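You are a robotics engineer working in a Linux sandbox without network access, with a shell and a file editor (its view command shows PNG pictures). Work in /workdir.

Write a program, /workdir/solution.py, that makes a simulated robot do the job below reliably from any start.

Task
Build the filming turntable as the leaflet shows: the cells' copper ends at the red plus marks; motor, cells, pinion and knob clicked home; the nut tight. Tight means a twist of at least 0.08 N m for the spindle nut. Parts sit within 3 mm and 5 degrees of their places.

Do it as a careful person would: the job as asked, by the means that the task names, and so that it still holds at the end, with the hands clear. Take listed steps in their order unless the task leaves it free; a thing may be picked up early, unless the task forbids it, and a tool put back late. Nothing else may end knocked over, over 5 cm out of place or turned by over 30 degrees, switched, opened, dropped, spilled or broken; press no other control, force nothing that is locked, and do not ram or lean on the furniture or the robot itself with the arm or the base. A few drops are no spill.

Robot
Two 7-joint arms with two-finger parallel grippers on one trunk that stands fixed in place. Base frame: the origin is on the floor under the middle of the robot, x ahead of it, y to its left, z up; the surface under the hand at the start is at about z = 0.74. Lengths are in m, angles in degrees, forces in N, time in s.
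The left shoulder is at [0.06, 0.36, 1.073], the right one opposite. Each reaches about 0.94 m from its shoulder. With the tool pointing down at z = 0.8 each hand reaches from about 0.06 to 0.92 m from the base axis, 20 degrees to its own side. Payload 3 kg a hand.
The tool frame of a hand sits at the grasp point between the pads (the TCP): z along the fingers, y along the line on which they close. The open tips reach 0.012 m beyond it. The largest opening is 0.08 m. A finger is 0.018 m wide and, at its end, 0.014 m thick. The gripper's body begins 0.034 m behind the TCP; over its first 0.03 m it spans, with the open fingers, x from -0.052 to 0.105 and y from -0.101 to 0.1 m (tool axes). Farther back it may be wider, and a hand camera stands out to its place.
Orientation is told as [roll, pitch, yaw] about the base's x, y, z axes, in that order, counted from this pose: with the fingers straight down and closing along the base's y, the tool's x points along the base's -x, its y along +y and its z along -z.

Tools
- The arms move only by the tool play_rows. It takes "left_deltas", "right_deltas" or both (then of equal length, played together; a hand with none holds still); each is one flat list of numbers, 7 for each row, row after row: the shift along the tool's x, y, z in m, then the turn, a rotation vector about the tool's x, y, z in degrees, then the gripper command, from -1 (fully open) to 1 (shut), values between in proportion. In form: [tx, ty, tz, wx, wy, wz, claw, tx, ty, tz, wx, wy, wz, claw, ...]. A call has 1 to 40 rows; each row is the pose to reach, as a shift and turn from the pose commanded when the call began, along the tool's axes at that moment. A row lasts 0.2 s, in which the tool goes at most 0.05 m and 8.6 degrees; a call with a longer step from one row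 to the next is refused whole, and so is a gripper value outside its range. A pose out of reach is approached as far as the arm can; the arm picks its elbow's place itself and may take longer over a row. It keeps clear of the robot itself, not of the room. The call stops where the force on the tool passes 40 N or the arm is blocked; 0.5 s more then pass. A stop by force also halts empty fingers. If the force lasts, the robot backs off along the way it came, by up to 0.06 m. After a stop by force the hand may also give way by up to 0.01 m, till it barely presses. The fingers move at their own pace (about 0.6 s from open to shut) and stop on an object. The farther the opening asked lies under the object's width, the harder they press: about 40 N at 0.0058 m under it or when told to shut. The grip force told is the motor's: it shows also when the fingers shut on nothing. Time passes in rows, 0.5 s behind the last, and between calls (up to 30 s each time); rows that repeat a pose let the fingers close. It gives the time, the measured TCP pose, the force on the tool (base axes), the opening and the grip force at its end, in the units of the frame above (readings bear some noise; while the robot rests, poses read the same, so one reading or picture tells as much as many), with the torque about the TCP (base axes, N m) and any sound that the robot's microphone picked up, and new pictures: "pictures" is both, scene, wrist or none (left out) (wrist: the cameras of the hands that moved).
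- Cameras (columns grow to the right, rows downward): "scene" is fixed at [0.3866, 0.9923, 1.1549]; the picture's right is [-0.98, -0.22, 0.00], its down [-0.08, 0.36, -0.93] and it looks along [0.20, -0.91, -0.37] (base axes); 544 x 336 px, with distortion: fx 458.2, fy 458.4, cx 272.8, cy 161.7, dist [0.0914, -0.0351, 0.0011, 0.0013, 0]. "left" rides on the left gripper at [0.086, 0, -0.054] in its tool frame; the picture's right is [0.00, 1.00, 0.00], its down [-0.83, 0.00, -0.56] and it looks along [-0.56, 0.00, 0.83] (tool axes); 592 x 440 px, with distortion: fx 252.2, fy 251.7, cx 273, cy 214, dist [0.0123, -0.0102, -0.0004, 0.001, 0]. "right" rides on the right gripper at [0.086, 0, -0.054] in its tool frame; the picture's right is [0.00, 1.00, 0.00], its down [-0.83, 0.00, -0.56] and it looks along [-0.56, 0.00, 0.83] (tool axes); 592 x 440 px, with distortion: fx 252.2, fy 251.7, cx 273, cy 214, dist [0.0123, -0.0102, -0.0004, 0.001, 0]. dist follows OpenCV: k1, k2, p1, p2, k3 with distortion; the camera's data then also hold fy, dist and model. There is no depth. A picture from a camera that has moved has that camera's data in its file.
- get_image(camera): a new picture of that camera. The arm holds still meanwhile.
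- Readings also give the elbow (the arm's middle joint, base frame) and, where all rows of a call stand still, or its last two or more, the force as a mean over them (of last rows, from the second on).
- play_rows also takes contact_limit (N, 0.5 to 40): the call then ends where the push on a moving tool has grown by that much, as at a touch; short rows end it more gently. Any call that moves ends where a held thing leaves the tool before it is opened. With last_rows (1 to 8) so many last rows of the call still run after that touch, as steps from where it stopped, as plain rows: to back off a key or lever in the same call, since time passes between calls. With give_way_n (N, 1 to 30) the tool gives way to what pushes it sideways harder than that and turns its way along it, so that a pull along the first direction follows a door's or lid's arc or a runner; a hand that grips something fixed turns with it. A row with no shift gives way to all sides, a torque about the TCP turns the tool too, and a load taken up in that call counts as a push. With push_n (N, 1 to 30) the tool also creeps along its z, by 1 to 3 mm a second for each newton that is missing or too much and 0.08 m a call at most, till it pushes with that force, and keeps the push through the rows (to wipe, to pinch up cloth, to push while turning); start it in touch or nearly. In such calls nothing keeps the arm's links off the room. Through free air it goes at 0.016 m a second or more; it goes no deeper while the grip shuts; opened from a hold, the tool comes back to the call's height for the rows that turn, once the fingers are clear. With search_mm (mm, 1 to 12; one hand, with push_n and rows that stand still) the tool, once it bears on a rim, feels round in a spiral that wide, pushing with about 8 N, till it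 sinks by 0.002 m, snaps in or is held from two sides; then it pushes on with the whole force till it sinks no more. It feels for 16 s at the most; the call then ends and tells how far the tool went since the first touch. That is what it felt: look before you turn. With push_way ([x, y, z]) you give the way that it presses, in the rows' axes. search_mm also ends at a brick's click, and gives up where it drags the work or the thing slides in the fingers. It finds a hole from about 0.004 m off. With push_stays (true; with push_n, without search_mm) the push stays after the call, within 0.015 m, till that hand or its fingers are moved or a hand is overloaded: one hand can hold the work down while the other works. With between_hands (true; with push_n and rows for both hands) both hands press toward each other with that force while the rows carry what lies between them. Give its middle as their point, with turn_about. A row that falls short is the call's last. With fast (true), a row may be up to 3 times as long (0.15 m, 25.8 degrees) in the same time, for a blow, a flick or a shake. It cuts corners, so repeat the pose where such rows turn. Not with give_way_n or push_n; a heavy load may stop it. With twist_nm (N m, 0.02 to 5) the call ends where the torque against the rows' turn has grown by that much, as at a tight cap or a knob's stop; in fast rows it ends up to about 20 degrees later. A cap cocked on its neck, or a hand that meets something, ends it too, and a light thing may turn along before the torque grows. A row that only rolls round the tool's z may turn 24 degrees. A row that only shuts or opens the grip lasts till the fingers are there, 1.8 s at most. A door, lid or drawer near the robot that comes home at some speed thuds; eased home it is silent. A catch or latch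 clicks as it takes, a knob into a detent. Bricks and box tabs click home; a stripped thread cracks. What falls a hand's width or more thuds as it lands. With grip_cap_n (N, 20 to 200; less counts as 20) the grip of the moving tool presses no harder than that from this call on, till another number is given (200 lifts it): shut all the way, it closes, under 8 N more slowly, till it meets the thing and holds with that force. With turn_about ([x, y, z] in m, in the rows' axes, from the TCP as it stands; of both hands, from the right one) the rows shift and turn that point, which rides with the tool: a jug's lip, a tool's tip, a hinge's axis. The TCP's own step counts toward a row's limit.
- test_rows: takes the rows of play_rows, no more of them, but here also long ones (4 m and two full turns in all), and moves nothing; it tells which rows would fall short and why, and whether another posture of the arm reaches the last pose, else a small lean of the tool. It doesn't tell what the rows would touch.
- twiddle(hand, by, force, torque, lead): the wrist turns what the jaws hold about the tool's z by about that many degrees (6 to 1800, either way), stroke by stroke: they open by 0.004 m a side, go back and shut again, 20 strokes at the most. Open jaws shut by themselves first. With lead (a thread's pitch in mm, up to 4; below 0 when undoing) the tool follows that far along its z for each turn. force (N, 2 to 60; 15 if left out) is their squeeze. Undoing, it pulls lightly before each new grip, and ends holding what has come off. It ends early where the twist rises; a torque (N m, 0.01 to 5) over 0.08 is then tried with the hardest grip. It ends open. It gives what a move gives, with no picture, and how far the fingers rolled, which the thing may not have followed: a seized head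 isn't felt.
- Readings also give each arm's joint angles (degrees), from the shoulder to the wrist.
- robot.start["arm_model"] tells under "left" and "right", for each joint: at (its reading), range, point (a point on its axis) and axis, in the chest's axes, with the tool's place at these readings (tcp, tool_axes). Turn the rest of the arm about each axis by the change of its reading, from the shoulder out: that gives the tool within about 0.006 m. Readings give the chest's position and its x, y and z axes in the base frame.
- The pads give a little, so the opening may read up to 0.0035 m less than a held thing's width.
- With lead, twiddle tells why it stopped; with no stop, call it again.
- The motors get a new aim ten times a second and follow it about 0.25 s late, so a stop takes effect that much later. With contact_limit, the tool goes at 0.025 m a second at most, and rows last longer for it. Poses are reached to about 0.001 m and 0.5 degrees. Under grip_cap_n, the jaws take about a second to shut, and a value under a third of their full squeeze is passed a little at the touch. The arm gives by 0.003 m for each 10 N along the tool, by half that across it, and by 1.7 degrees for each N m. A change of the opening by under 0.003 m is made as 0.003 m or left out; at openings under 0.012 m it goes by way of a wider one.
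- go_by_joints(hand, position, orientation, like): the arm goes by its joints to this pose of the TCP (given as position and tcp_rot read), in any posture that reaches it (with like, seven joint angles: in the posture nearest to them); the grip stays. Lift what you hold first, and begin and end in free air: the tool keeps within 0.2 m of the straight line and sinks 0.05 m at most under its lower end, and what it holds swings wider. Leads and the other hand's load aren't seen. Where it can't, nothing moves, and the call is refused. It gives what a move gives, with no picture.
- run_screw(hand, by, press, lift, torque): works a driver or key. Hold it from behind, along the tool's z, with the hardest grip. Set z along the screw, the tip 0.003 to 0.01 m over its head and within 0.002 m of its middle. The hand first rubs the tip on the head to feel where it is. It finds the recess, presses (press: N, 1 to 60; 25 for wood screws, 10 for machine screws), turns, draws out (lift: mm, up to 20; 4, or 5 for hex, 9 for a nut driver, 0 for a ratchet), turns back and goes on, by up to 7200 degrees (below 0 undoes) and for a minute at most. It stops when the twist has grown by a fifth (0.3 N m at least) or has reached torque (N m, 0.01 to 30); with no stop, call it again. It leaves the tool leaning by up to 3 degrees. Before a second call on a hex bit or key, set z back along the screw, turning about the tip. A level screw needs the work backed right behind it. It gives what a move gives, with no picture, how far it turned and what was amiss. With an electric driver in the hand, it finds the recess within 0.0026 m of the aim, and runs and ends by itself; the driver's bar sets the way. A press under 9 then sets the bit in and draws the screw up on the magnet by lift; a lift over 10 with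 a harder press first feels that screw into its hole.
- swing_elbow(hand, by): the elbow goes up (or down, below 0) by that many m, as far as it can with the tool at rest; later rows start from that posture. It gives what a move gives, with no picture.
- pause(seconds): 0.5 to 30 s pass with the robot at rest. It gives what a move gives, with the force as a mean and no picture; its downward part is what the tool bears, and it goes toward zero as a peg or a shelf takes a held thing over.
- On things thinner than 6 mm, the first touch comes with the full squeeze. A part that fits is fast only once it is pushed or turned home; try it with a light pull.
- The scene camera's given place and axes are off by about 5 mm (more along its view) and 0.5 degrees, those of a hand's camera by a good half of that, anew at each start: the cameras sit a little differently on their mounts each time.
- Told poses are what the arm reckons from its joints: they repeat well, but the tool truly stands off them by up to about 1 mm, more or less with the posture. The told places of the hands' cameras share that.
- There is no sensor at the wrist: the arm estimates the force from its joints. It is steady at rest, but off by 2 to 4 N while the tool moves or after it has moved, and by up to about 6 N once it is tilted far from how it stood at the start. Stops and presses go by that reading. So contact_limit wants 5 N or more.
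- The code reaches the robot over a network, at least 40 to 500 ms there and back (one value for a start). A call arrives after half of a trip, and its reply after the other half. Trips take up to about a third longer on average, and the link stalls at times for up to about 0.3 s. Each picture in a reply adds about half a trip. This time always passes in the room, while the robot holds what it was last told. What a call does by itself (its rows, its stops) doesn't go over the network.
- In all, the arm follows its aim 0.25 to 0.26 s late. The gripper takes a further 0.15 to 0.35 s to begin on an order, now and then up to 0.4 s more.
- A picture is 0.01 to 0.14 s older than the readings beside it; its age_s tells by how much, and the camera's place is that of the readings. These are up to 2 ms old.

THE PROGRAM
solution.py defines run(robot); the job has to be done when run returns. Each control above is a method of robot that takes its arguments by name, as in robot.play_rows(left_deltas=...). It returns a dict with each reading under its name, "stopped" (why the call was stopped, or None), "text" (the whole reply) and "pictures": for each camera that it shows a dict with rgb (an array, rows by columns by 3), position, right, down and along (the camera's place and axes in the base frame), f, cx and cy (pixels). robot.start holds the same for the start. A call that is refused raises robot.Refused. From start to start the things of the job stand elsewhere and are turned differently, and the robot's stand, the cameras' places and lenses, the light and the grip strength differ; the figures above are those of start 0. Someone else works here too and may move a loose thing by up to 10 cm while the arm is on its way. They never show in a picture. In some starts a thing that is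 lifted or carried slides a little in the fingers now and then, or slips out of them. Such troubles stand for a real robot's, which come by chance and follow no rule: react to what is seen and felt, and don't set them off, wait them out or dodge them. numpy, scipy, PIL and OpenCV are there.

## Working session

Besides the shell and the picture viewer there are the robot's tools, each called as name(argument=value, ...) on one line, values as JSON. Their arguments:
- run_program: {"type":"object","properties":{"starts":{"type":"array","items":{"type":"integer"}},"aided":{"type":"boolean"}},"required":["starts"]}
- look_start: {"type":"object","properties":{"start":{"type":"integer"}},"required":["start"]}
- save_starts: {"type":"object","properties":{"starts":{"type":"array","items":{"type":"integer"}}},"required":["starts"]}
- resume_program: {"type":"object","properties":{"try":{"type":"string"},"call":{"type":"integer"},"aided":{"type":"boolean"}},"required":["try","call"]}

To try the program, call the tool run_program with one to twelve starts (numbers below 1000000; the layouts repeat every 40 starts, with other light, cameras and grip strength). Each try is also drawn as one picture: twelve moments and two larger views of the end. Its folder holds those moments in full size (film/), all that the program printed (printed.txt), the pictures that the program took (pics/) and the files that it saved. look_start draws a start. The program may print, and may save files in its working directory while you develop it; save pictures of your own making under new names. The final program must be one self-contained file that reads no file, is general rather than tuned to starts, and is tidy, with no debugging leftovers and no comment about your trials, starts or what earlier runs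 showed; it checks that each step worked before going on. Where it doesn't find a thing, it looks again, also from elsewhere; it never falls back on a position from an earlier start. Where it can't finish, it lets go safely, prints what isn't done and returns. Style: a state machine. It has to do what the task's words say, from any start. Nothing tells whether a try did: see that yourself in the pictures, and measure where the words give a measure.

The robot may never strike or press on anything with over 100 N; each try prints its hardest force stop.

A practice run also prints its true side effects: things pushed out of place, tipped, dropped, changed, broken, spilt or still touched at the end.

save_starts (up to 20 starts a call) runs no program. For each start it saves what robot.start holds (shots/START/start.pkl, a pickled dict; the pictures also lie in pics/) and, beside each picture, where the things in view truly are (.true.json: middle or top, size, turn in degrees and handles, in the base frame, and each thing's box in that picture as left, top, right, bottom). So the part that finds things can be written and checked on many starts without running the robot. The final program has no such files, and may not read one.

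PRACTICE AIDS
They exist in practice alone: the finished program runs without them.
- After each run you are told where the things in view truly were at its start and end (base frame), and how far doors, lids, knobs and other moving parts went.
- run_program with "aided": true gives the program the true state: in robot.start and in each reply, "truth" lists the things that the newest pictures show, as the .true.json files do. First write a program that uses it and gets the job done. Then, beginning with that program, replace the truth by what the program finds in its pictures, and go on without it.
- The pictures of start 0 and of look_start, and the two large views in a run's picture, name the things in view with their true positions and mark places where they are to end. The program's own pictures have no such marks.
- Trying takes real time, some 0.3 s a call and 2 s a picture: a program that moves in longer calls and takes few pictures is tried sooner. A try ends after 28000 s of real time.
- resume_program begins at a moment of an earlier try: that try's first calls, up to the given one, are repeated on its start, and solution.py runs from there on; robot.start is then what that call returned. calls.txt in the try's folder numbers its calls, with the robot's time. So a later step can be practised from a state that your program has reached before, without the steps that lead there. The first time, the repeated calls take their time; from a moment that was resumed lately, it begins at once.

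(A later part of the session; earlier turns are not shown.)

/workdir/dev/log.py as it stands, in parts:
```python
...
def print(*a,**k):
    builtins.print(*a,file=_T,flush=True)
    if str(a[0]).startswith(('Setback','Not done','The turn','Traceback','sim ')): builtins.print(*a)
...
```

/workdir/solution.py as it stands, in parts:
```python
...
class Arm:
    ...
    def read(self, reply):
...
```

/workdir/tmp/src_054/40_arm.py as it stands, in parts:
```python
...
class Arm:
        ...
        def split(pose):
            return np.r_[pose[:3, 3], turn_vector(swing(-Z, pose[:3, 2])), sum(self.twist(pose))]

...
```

View /workdir/tmp/inside_054_0.png

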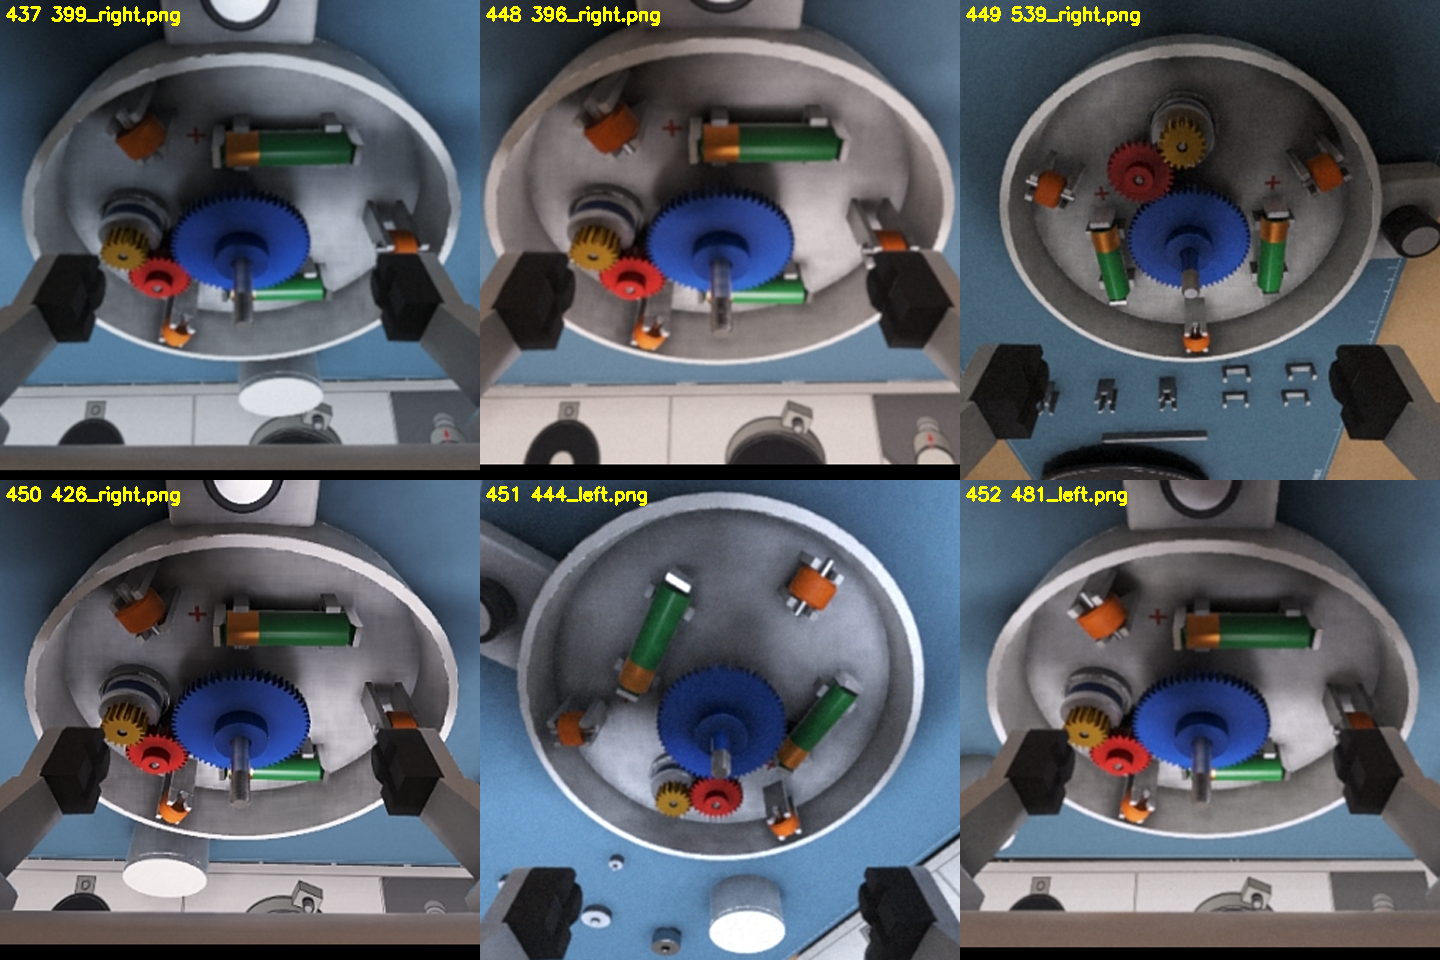

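View /workdir/tmp/inside_054_1.png

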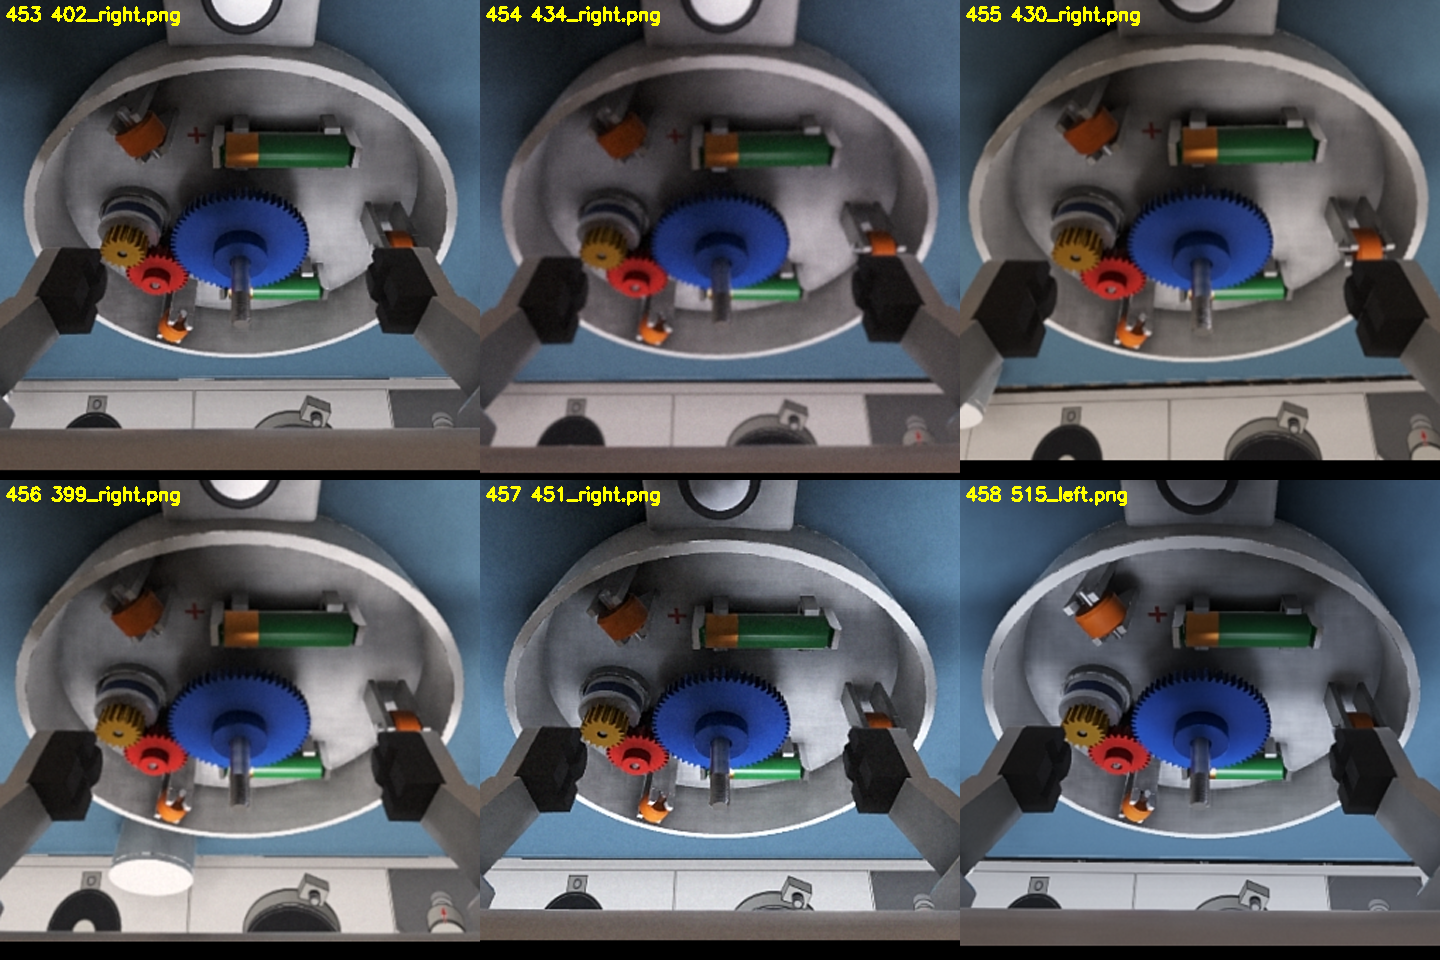

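```bash
cd /workdir && ls runs/054_start451 && head -5 runs/054_start451/calls.txt | cut -c1-300; for s in 437 448 449 450 451 452 453 454 455 456 457 458; do echo "== $s"; grep -n -i "twiddle\|twist" runs/054_start$s/calls.txt | cut -c1-260; done
```

```text
calls.txt
film
film.png
pics
printed.txt
solution.py
1 1.9 s go_by_joints
2 3.2 s go_by_joints
3 4.6 s play_rows
4 4.7 s get_image
5 6.7 s play_rows
== 437
409:409 765.6 s twiddle
411:411 829.0 s twiddle
413:413 866.2 s twiddle
== 448
402:402 856.6 s twiddle
404:404 920.7 s twiddle
406:406 959.0 s twiddle
== 449
558:558 1175.8 s twiddle
560:560 1240.3 s twiddle
562:562 1279.2 s twiddle
== 450
456:456 830.6 s twiddle
458:458 892.1 s twiddle
460:460 928.2 s twiddle
== 451
442:442 831.5 s twiddle
444:444 893.9 s twiddle
446:446 930.9 s twiddle
468:468 978.5 s twiddle
== 452
484:484 896.9 s twiddle
486:486 959.4 s twiddle
488:488 996.0 s twiddle
== 453
444:444 898.7 s twiddle
446:446 963.0 s twiddle
448:448 1000.9 s twiddle
474:474 1058.1 s twiddle
== 454
443:443 820.6 s twiddle
445:445 883.4 s twiddle
447:447 920.3 s twiddle
== 455
430:430 882.6 s twiddle
432:432 947.1 s twiddle
434:434 986.0 s twiddle
== 456
407:407 743.0 s twiddle
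409:409 807.9 s twiddle
411:411 846.0 s twiddle
== 457
464:464 862.0 s twiddle
466:466 924.7 s twiddle
468:468 961.6 s twiddle
== 458
514:514 926.6 s twiddle
516:516 989.7 s twiddle
518:518 1027.1 s twiddle
```

```bash
cd /workdir && ls runs/054_start458/pics/*.png | tail -42 | xargs -n1 basename | tr '\n' ' '; python3 - <<'E'
import cv2,glob,numpy as np
fs=[f for f in sorted(glob.glob('runs/054_start458/pics/*.png')) if 425<=int(f.split('/')[-1][:3])<=516]
print(len(fs))
T=[]
for f in fs:
    im=cv2.imread(f)
    if im.shape[0]!=440: continue
    t=cv2.resize(im,(296,220)); cv2.putText(t,f.split('/')[-1],(3,14),0,0.5,(0,255,255),1); T.append(t)
T=T[-30:]
while len(T)%6: T.append(0*T[0])
cv2.imwrite('tmp/s458.png',np.vstack([np.hstack(T[i:i+6]) for i in range(0,len(T),6)]))
E
sed -n 444,475p runs/054_start451/calls.txt | tr '\n' ';'; echo; sed -n 446,480p runs/054_start453/calls.txt | tr '\n' ';'; echo; sed -n 411,420p runs/054_start456/calls.txt | tr '\n' ';'
```

```text
453_left.png 463_left.png 465_left.png 467_left.png 470_left.png 476_left.png 478_left.png 485_left.png 487_left.png 489_left.png 491_left.png 493_left.png 496_left.png 502_left.png 504_left.png 513_left.png 515_left.png 517_left.png 519_left.png 521_left.png 523_left.png 527_left.png 532_left.png 534_left.png 540_left.png 542_left.png 547_right.png 550_right.png 553_right.png 556_right.png 560_right.png 562_right.png 579_right.png 582_right.png 586_right.png 588_right.png 590_right.png 593_right.png 597_right.png 599_right.png 605_right.png 607_right.png 24
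444 893.9 s twiddle;445 894.9 s play_rows;446 930.9 s twiddle;447 931.9 s play_rows;448 933.7 s play_rows;449 935.9 s play_rows;450 940.7 s play_rows;451 943.0 s play_rows;452 944.4 s play_rows;453 946.4 s play_rows;454 946.5 s get_image;455 947.8 s play_rows;456 947.9 s get_image;457 950.3 s play_rows;458 950.4 s get_image;459 953.3 s play_rows;460 954.4 s swing_elbow;461 954.5 s get_image;462 961.0 s play_rows;463 961.1 s get_image;464 962.8 s play_rows;465 965.1 s play_rows;466 965.2 s get_image;467 967.1 s play_rows;468 978.5 s twiddle;469 979.6 s play_rows;470 981.4 s play_rows;471 983.6 s play_rows;472 985.5 s play_rows;473 987.3 s play_rows;474 988.7 s play_rows;475 990.9 s play_rows;
446 963.0 s twiddle;447 964.1 s play_rows;448 1000.9 s twiddle;449 1002.1 s play_rows;450 1003.8 s play_rows;451 1006.1 s play_rows;452 1010.3 s play_rows;453 1012.4 s play_rows;454 1014.0 s play_rows;455 1016.1 s play_rows;456 1016.4 s get_image;457 1017.9 s play_rows;458 1019.1 s swing_elbow;459 1019.3 s get_image;460 1021.9 s play_rows;461 1025.1 s go_by_joints;462 1027.0 s go_by_joints;463 1029.7 s play_rows;464 1029.9 s get_image;465 1033.2 s play_rows;466 1034.7 s swing_elbow;467 1034.9 s get_image;468 1039.7 s play_rows;469 1039.9 s get_image;470 1041.9 s play_rows;471 1044.2 s play_rows;472 1044.4 s get_image;473 1046.6 s play_rows;474 1058.1 s twiddle;475 1059.2 s play_rows;476 1061.2 s play_rows;477 1063.5 s play_rows;478 1064.6 s play_rows;479 1066.5 s play_rows;480 1068.1 s play_rows;
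411 846.0 s twiddle;412 847.0 s play_rows;413 848.8 s play_rows;414 850.9 s play_rows;415 852.1 s play_rows;416 853.7 s play_rows;417 855.0 s play_rows;418 857.2 s play_rows;419 857.3 s get_image;420 858.5 s play_rows;
```

View /workdir/tmp/s458.png

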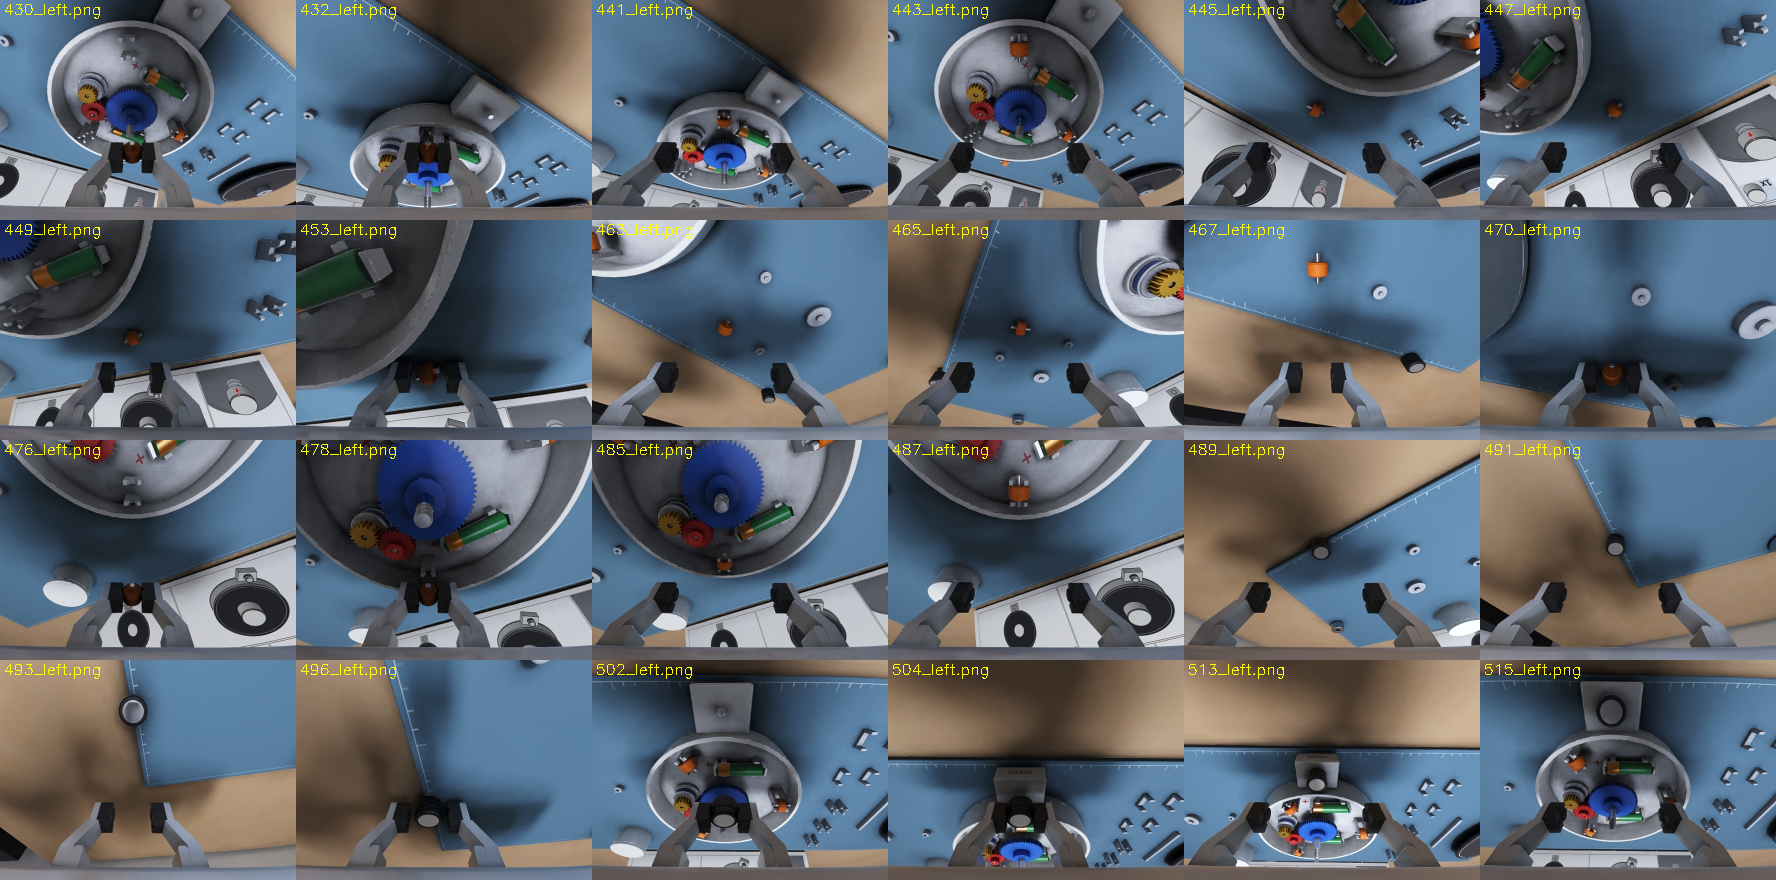

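View /workdir/runs/054_start453/film.png

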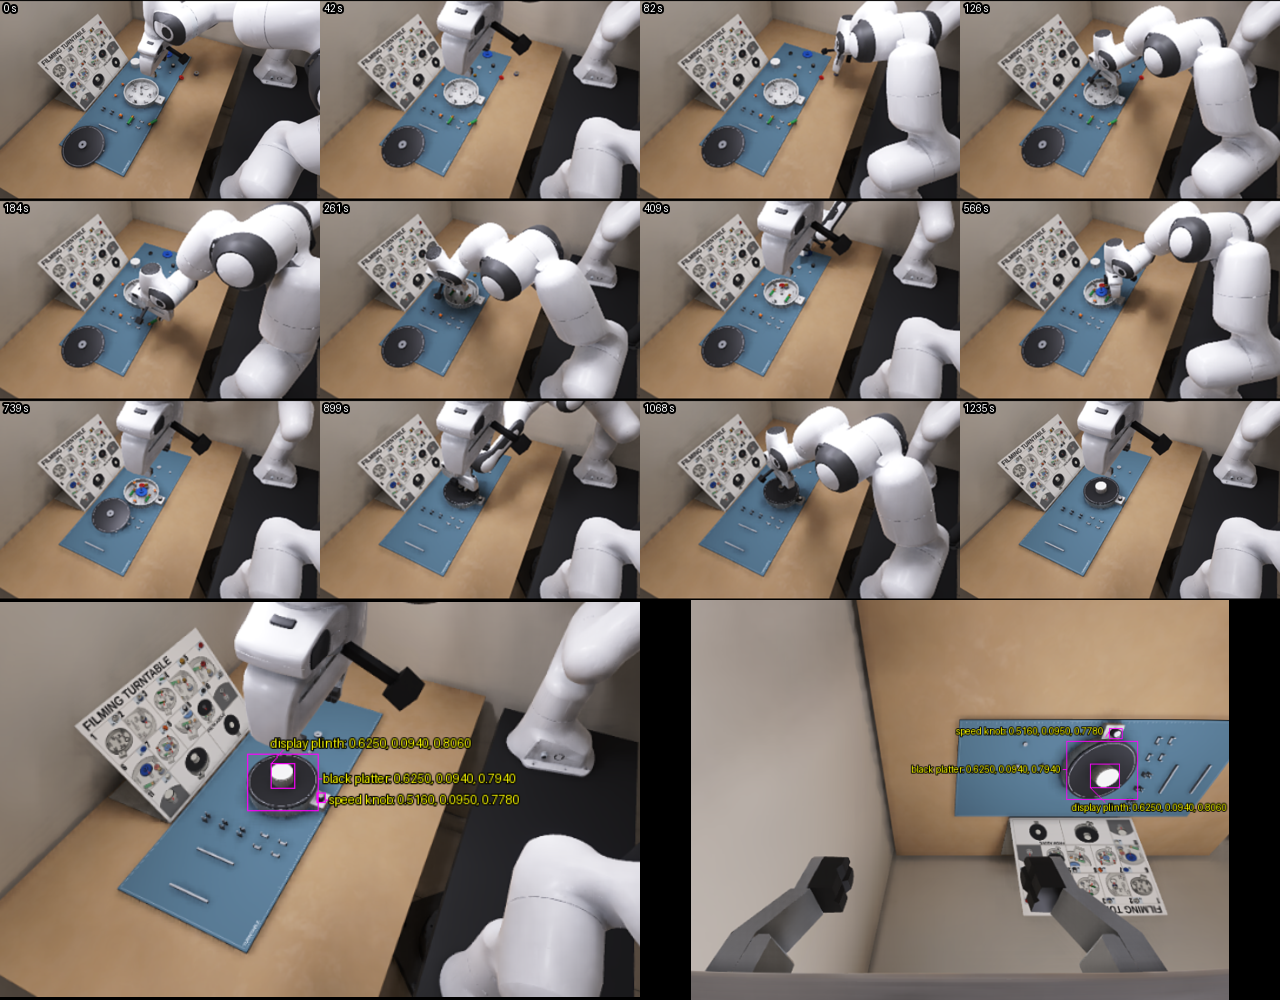

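```bash
cd /workdir && python3 - <<'E'
import cv2,numpy as np
def crop(r,f,x,y,h=50):
    im=cv2.imread(f'runs/{r}/pics/{f}.png'); t=cv2.resize(im[max(y-h,0):y+h,x-h:x+h],(450,450),interpolation=cv2.INTER_CUBIC)
    t=(255*(t/255.)**0.7).astype(np.uint8); cv2.putText(t,r[-3:]+' '+f,(3,18),0,0.6,(0,255,255),2); return t
T=[crop('054_start458','443_left',262,98),crop('054_start458','441_left',262,236,35),crop('054_start458','515_left',196,207,40),crop('054_start458','513_left',205,295,35)]
cv2.imwrite('tmp/z458.png',np.hstack(T))
E
cat dev/pics.py; grep -n "def rate\|def follow\b\|def follow(" -A22 solution.py | head -90
```

```text
# views from the pictures that a plain run has left behind
import glob,json,os,cv2,numpy as np
exec(''.join(open(f).read() for f in sorted(glob.glob(os.environ.get('SRC','/workdir/src')+'/*.py'))))
np.set_printoptions(precision=1,suppress=True,linewidth=200)
MOUNT=frame(CAMERA_PLACE,np.column_stack([Y,np.cross(unit(CAMERA_ALONG),Y),unit(CAMERA_ALONG)]))
class Run:
    def __init__(s,r):
        s.files=[f for f in sorted(glob.glob('/workdir/runs/%s/pics/*t.png'%r)) if '/000_' not in f]; s.lens={'left':Lens(),'right':Lens()}
        s.numbers=[int(os.path.basename(f).split('_')[0]) for f in s.files]
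    def view(s,k,opening=80):
        f=s.files[k]; p=json.load(open(f[:-3]+'json')); p['rgb']=cv2.imread(f)[...,::-1].copy()
        v=View(p,s.lens['left' if 'left' in os.path.basename(f) else 'right'],np.eye(4),opening); v.tool=v.told@inverse(MOUNT); return v
    def views(s,*ns): return [s.view(s.numbers.index(n)) for n in ns]
    def begin(s):
        views=[]
        for a in (0,8):
            seen=[s.view(k) for k in range(a,a+4)]; balance_white(seen); H=spot_housing(seen)
            H=calibrate([s.view(k) for k in range(a+4,a+8)],H)
            for v in seen: v.renew()
            views+=seen
        s.first=views; s.scene=Scene(spot_board(views,H),H,[np.array([60,y,1073.]) for y in (-360,360)]); return s.scene
838:def rate(shape, views, pose, cover=None):
839-    return match(shape, views, [pose], np.zeros((1, 3)), cover)[0]
840-
841-
842-def polish(shape, views, pose, doubt=(3, 3, 3, 10, 10), cover=None):
843-    """The pose of a round thing, fitted to its edges."""
844-    return nudged(pose, np.r_[fit(shape, views, lambda v, _: nudged(pose, np.r_[v, 0]), doubt, cover=cover), 0])
845-
846-
847-def surroundings(centre):
848-    """The shifts from a roughly known place at which a part is looked for."""
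849-    return lattice(2, 14, 14, 10) + Z * max(TABLE_Z + 13 - centre[2], 0)
850-
851-
852-def sinking(shape, pose, board):
853-    """How deep a shape at this pose would reach into the board or the table."""
854-    points = carry(pose, shape.cloud[::3])
855-    over_board = np.all(np.abs(carry(inverse(board), points)[:, :2]) < SLAB.solids[0].half[:2] - 8, axis=1)
856-    return np.max(np.where(over_board, BOARD_Z, TABLE_Z) - points[:, 2])
857-
858-
859-def spot_part(kind, views, centre):
860-    """The best sighting of a part near a roughly known place, taking it to rest level."""
--
907:def follow(shape, views, pose, cover, reach, height, tilt):
908-    """The sighting of a thing that is within the reach of the pose; height and tilt are as doubtful as given."""
909-    shifts = lattice(reach / 5, reach, reach, height)
910-    scores = sum(view.agreement(shape, pose, shifts, cover)[0] for view in views)
911-    rough = shifted(pose, shifts[np.argmax(scores * (1 - 0.03 * np.linalg.norm(shifts, axis=1)))])
912-
913-    def place(values, _=None):
914-        return frame(rough[:3, 3] + values[:3], turn(values[3:]) @ rough[:3, :3])
915-
916-    return rate(shape, views, place(fit(shape, views, place, (1.5, 1.5, height, tilt, tilt, 3), cover=cover)), cover)
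917-
918-
919-def slid(held, x, z, pitch):
920-    """A part's pose in the tool's frame, changed in the ways that the pads allow."""
921-    return frame(held[:3, 3] + (x, 0, z), turn(Y * pitch) @ held[:3, :3])
922-
923-
924-def squared(seen, meant):
925-    """The pose in the tool's frame that a part takes as the pads shut on it."""
926-    x, _, z = seen[:3, 3] - meant[:3, 3]
927-    return slid(meant, x, z, turn_vector(swing(meant[:3, 2], seen[:3, 2]))[1])
928-
929-
```

View /workdir/tmp/z458.png

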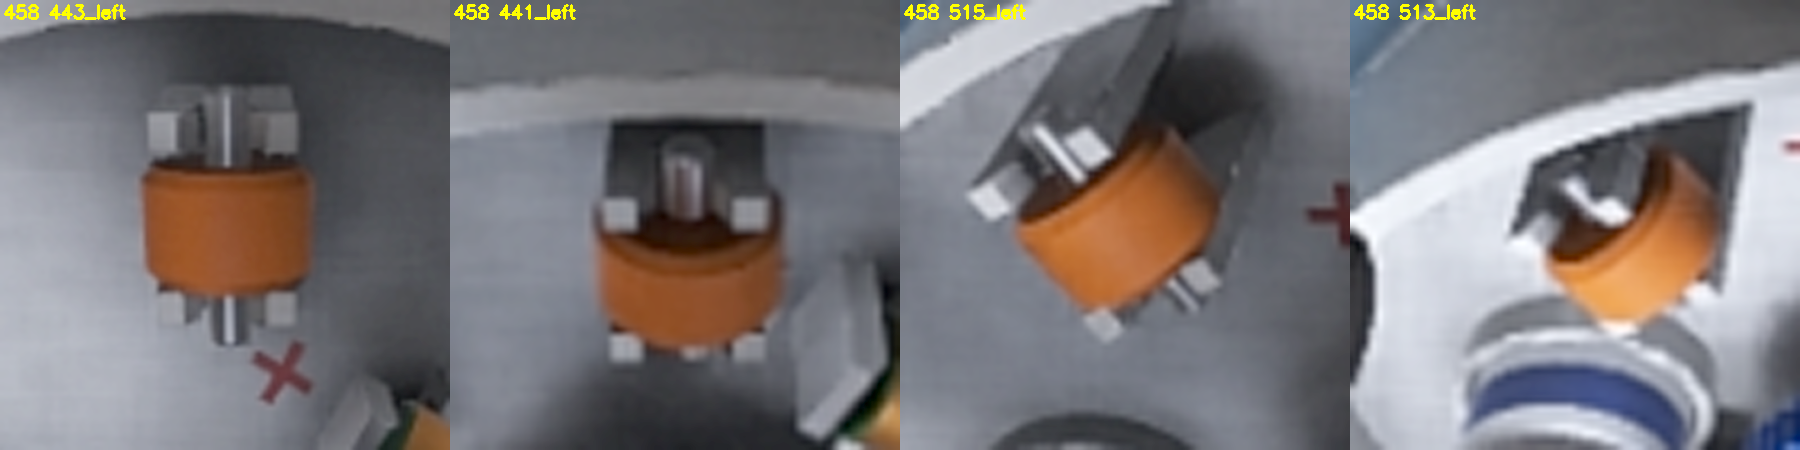

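```bash
cd /workdir && cmp solution.py runs/054_start458/solution.py && echo same; sed -n 1,40p solution.py; echo ...; grep -n "open(\|pickle\|truth\|imwrite\|np.save\|TODO\|debug\|sleep\|print(" solution.py; echo; grep -n -i "#.*\(trial\|start \|run \|earlier\|tuned\)" solution.py; python3 - <<'E'
import ast,re
s=open('solution.py').read(); t=ast.parse(s)
names=set()
for n in ast.walk(t):
    if isinstance(n,(ast.FunctionDef,ast.ClassDef)): names.add(n.name)
for n in t.body:
    if isinstance(n,ast.Assign):
        for x in ast.walk(n):
            if isinstance(x,ast.Name) and isinstance(x.ctx,ast.Store): names.add(x.id)
    if isinstance(n,(ast.Import,ast.ImportFrom)):
        names|={a.asname or a.name for a in n.names}
print('used once only:',sorted(n for n in names if len(re.findall(r'\b%s\b'%re.escape(n),s,re.I))<2))
E
```

```text
same
"""Builds the filming turntable from the kit, in the order of its leaflet.

The hand cameras find the housing, the board and the parts by fitting solid models to the
pictures. A state machine then takes each part through: look, pick, carry, seat, check.
Lengths are in millimetres and angles in degrees; frames are 4 x 4 matrices.
"""
import copy
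import itertools
from dataclasses import dataclass
from enum import Enum, auto
from functools import cached_property, lru_cache

import cv2
import numpy as np
from scipy.spatial.transform import Rotation

X, Y, Z = np.eye(3)
TABLE_Z = 740.0
BOARD_Z = TABLE_Z + 8.0


# ---------------------------------------------------------------------------------------------
# Frames
# ---------------------------------------------------------------------------------------------

def unit(v):
    return v / np.maximum(np.linalg.norm(v, axis=-1, keepdims=True), 1e-12)


def turn(vector):
    """Rotation matrix of a rotation vector in degrees."""
    return cv2.Rodrigues(np.radians(np.asarray(vector, float)))[0]


def turn_vector(rotation):
    return Rotation.from_matrix(rotation).as_rotvec(degrees=True)


def angle_between(a, b):
    return np.degrees(np.arccos(np.clip(unit(a) @ unit(b), -1, 1)))
...
1757:        print('Not done: ' + ', '.join(self.undone) if self.undone else 'The turntable is built.')
1760:        print('Setback:', what)

used once only: []
```

```bash
cd /workdir && grep -n '#\|"""' solution.py | grep -v -- '-----' | cut -c1-150 | sed -n 1,260p
```

```text
1:"""Builds the filming turntable from the kit, in the order of its leaflet.
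6:"""
23:# Frames
31:    """Rotation matrix of a rotation vector in degrees."""
44:    """The shortest rotation that takes direction a to direction b."""
64:    """A frame for a round thing: its z is the given axis, and its y is level."""
81:    """The pose shifted along its own axes by change[:3] and turned about them by change[3:]."""
86:    """Points a step apart that fill a box of these half widths."""
92:    """The first few of the things whose places keep apart from each other."""
109:    """0 at low, 1 at high, and linear in between."""
114:# Solids, and what a camera sees of them
133:    """A cylinder or tube along z, with the paint of its side and of its ends."""
149:        """Points on the sharp edges, and the piece of edge that each stands for."""
156:        """The same for the lines along which the side and the rounded rims turn away from the eye."""
172:        """Points on the surface, the area vector of each, and their paint."""
185:        """How far each ray goes till it meets the solid."""
209:    """A box, given by its extent along x, y and z in a frame."""
244:    """A rigid thing made of cylinders and boxes; spacing and patch set how finely it is sampled."""
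251:        """Its solids, moved to a pose."""
285:        """How far each ray from the eye goes till it meets the shape."""
296:        """Which of the points lie deeper than the skin within the shape."""
301:        """Which of the points the shape covers, as seen from the eye."""
306:        """The edges that the eye sees: points, and the piece of edge at each."""
314:        """The surface that the eye sees: points, the area that each shows, and their paint."""
323:# The kit and the hand
327:    """Two U-shaped saddles for a cell that lies along y."""
336:    """Two slotted plates for a roller whose axle lies along y."""
374:BEHIND_LEAFLET = Shape([Block((180, 400), (-240, 240), (-50, 330))])        # only its pictures and shadow show there
375:BENCH_FRONT, BENCH_HALF = -425, 620         # from the board's middle; a wall may stand at either end
396:    """A kind of part. Heights along its axis count from its middle, rises from its seat."""
399:    paint: str                  # the paint that it is spotted by
400:    seats: list                 # its places, in the housing's frame
401:    width: float                # across where it is gripped
402:    entry: float                # the rise at which it can first touch
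403:    mouth: float                # below this rise it has found its way in
404:    levels: tuple = (0,)        # heights at which it may be gripped, the best first
405:    makeshift: tuple = ()       # further heights, and skews of the hand, for shifting it out of a tight spot
406:    floor: float = -99          # the fingertips stay above this height
407:    slant: float = 35           # how far the hand may lean while seating it
408:    release: float = 2.5        # how far each pad goes back to let go of it
410:    lies: bool = False          # its axis is level, at rest and in its seat
411:    reversible: bool = False    # its two ends are alike
412:    blinds: bool = False        # it fills the camera's view when held
413:    lead: float = 0             # the pitch of its thread
414:    leeway: float = 2.5         # how far off its seat it may seem to be
415:    sure: float = 0.17          # the quality of a close sighting that can be trusted
458:    """Points, in the tool's frame, on all that the hand sweeps between two openings."""
469:# Pictures
472:# Middle and spread of each paint in (log red/green, log blue/green, log brightness).
500:    """What is learnt about a hand camera: how it sits off its told place, and its white."""
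509:    """A picture from a hand camera, freed of distortion."""
513:        self.backdrop, self.lines = {}, False       # where a known thing has each paint, and its edges
528:        """Takes over what is now known about the lens."""
535:        """Pixels of points that are given in the camera's frame."""
546:        """1 at the pixels that the shape leaves free."""
557:        """1 at the pixels that the hand leaves free."""
561:        """The same view, but blind where the shape is."""
568:        """The same view, in which the shape's own edges and paints are no evidence of anything else."""
584:        """For each paint and pixel: from -1 where it is surely something else to 1 where it is that."""
600:        """How well, in percent, each pixel suits an edge of each direction and each paint."""
614:        """The evidence for the shape at the pose moved by each shift, and the most it could be."""
636:        """Where the picture has the shape's edges: model points, pixels, normals and weights."""
659:    """The parameters for which the shape's edges lie best on those of the pictures.
662:    """
687:# Finding things in pictures
696:    """Sets the white of the views' lens so that board and table have their known colours."""
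704:        # The rough cast is the one that explains much of both.
714:    """The mean of a layer of the views on a level plane."""
731:    """The places of the highest peaks of a plan."""
743:    """How well a shape at a pose agrees with pictures: in all, and as a share of the most possible."""
754:    """For each pose, the best of its shifts; the best of these first."""
764:    """Those of the views that show the surroundings of a point, the nearest and steepest first."""
772:    """The housing's pose to within a few millimetres, or None."""
786:    """Finds how the views' camera sits on its mount; gives the housing's pose as it then shows."""
818:    """The board's pose. Its cradles and forks tell which end is which."""
831:    """Directions about so many degrees apart, up to an angle from z."""
843:    """The pose of a round thing, fitted to its edges."""
848:    """The shifts from a roughly known place at which a part is looked for."""
853:    """How deep a shape at this pose would reach into the board or the table."""
860:    """The best sighting of a part near a roughly known place, taking it to rest level."""
867:    """The best sighting of a part near a roughly known place, however it lies."""
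897:    # Parts mostly rest level, so a slant has to show clearly.
908:    """The sighting of a thing that is within the reach of the pose; height and tilt are as doubtful as given."""
920:    """A part's pose in the tool's frame, changed in the ways that the pads allow."""
925:    """The pose in the tool's frame that a part takes as the pads shut on it."""
931:    """The pose of a part in the tool's frame: as it was, unless the views show that it has slid."""
949:# The arms
957:STRIDE = 40.0               # the length of a row on long ways
958:TOUCH, GIVE_WAY = 6, 2      # N
960:PARKED = (400, 360, 1300), (0, -36, 0, 119, 0, 97, 0)       # the tool's place, and the joint angles
965:    """Fingers down; the camera looks toward the yaw, and a positive pitch raises it."""
974:    """A move through free air did not get there."""
978:    """One arm with its hand and camera. It keeps track of the pose that was last commanded."""
985:        self.wall = np.inf          # how far out to its side it may meet a wall
991:        self.clicks = 0             # heard as parts go home, less the pops of those that come out again
1018:        """The wrist's turn from the middle of its travel, and the yaw of that middle."""
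1025:        """A cost for each pose: it grows toward the arm's limits, and near poses that went wrong."""
1032:        # Roughly the angle from the forearm to the hand. Where it passes 0, the wrist flips or the elbow swings.
1045:        """Poses, a row apart, from the aim through the given ones. Each of these lasts two rows."""
1060:        """One call of rows. False if it was stopped or fell short."""
1075:        """Brings the aim toward the mean of the poses read at it."""
1083:        """The elbow sags sideways as the hand turns; it is brought back before it can meet the room."""
1090:        """Goes through the poses in straight lines, in free air."""
1105:        """Goes slowly toward the pose, and stops at a touch."""
1112:        """Goes up as far as the hand and its load need to clear everything, across, and down."""
1119:        """From nearby, goes level till it is above the pose, higher up if something is in the way, and down."""
1132:        """Draws straight up, as far as that goes."""
1138:        """Pushes straight down, through the poses if any are given."""
1142:        """Pushes straight down and gives way sideways, so that nothing is wedged or shoved."""
1146:        """Turns the thing between the fingers, and gives the angle by which they rolled."""
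1153:        """Goes by the joints, which also puts the elbow right; failing that, in a straight line."""
1177:# What is known of the bench
1185:    fumbles: int = 0            # failed picks since it was last drawn aside
1186:    shifts: int = 0             # how often it has been set down elsewhere
1187:    looks: tuple = ()           # the tool's poses from which it has been looked at
1193:    pose: np.ndarray            # in the housing's frame
1195:    clicks: int = 0             # less pops, heard while its part was put in
1196:    tight: bool = False         # its part has been felt to be screwed tight
1197:    forced: int = 0             # how often its part has been given the last push or turn
1198:    balks: int = 0              # how often a part did not go in
1202:    """The board, the housing with what has been built into it, and the loose parts."""
1207:        self.vain = {kind: [] for kind in LEAFLET_ORDER}        # places that proved not to hold it
1229:        """Whether a part could really lie there, without reaching into the bench, housing or leaflet."""
1235:        """How often each place has proved not to hold the kind."""
1239:        """The loose parts of a kind, the least doubtful first."""
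1244:        """The doubt about the last of the parts that the kind's free seats need; infinite if that is missing."""
1249:        """The part has proved to be of this kind. True if the one that was taken for that may be the other."""
1264:        """Takes over the housing's pose from close views. False if they don't show it near where it was."""
1279:        """The same from far views, wherever it has gone."""
1296:        """What might hide a thing at this place."""
1304:        """The places where the kind's paint stands out most, apart from things that are known."""
1318:        """The sighting of a part at a blob. In the housing it may lie higher up along the line of sight."""
1326:        """The best sighting of a part in or on the housing, where it may make no blob."""
1342:        """Finds the loose parts anew: one kind after another, and the look-alikes together."""
1357:    """The height of all things as seen from above, widened by each of the margins."""
1386:        """For each pose and margin, how far the cloud stays above everything."""
1392:        """A cost for each pose: infinite where the cloud would touch, 0 where it has ample room."""
1396:        """Places on the board that have nothing within the radius."""
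1403:# Planning
1406:PICK_GAP, PINCH_GAP = 4.0, 1.25     # between a pad and the part
1412:    """A way to hold a part: the tool's pose in the part's frame, and the width between the pads."""
1416:    slack: float = 2.5          # by how much the width may turn out otherwise
1421:    """Poses that would do for a part, what each costs, and the seat that each stands for."""
1435:    grasp: np.ndarray           # the tool's pose at the pick
1436:    place: np.ndarray           # the part's pose at the end, in the housing's frame
1437:    seat: Seat                  # None where the part is only set down
1443:    """The holds square across a part, and on request those that only serve to shift it."""
1466:    """Holds by the top of a part as it lies. They are less sure than the others, but need less room."""
1483:    """What each goal costs with this hold, apart from crowding."""
1495:    """The cost and the index of the best goal for this hold, or (inf, None)."""
1514:    """The part in any of its free seats, best with the camera looking in over the housing."""
1538:    """The part set down on the board; the costs include those of taking it on to a seat."""
1556:    # A part that is let go at a slant falls level. One that should stand may, failing that, lie or be upside down.
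1574:    """The easiest way for one of the arms to take a part from one of the picks to one of the goals, or None."""
1593:    """Takes the part to its seat, or first to a better place if that saves more than the patience."""
1609:    """The tool's poses in which the ends of the shut fingers rest on the top of a part, and what each costs."""
1623:    """The motion that shifts a part by x and y and turns it about its own middle by the yaw."""
1629:    """Glides of a part over the floor, with their costs: the nearer one ends to where holds have room, the better."""
1650:    """Draws a part that can't be gripped by its top to a better place. None if even that can't be done."""
1669:    """The move, changed so that it ends on the board; failing that, where it began."""
1678:    """Two poses from which the arm's camera sees the target from different sides, and their cost."""
1699:# The state machine
1702:STATIONS = ((500, 380, 20), (720, 380, 5), (720, 110, 5), (500, 110, 20))       # x, y, pitch
1704:CALIBRATION_LOOKS = ((-40, 0, 190), (20, 0, 230), (80, 20, 200), (150, 0, 190))     # yaw, pitch, distance
1706:EASED, GENTLE, FIRM, HARD = 4, 8, 24, 30    # N
1707:SNUG_TWIST, TIGHT_TWIST = 0.1, 0.16         # N m
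1709:MOST_TROUBLES, MOST_SETBACKS = 4, 20        # with a part before the bench is looked over anew, and in a step
1713:    SURVEY = auto()         # look over the bench and list the loose parts
1714:    SCOUR = auto()          # look into the housing for a part that may have fallen there
1715:    CHOOSE = auto()         # take the next step of the leaflet
1716:    LOCATE = auto()         # look closely at the part
1717:    PLAN = auto()           # choose arm, hold and seat
1718:    DRAG = auto()           # draw it out of a corner where it can't be gripped
1720:    SET_DOWN = auto()       # put the part on the board, to take it anew
1721:    ALIGN = auto()          # bring it over its seat, by sight
1722:    INSERT = auto()         # let it in, by feel
1723:    PRESS = auto()          # push it home
1724:    THUMB = auto()          # the same from above, where it slides in the fingers
1727:    CHECK = auto()          # let go and see whether it sits right
1728:    MEND = auto()           # press all that should click once more, as a click is missing
1729:    RECOVER = auto()        # free the hand after a mishap
1735:    """Each state is the method of its name, which gives the next state."""
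1742:        self.held = None            # the part's pose in the tool's frame, while it is held
1743:        self.carried = None         # the kind that was last picked up
1744:        self.snags = 0              # mishaps since that pick
1745:        self.setbacks = 0           # since the last step that was done
1753:            except Exception as mishap:         # whatever has gone wrong, the hand is freed first
1783:        """Books the clicks and pops that have been heard to the seat in hand, and gives its balance."""
1792:        """Bears down with one force after another till the click is there, and eases off."""
1802:        """The tool's pose that puts the held part where it is meant to go."""
1809:        """A view from beside the pose, where the camera has what is under the fingers straight below it."""
1820:        """Two views of a place from different sides, by the arm that has it easier."""
1830:        """Opens and draws straight up; the part is taken to stay where it is."""
1839:        """Lowers the held part onto whatever is under it."""
1844:        """The part's pose as the views show it, or as it was if it is hidden from the last. None if it is gone."""
1852:        """A pick has failed; the next one is to be made in another way."""
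1911:        """A part that lies in the housing comes before its like, as it may be in their way."""
2091:        """Runs the nut down. The hand lags behind it, so its rise is reckoned from the turns."""
2107:        """Bears down, so that the housing can't turn along, and turns till the twist is there."""
```

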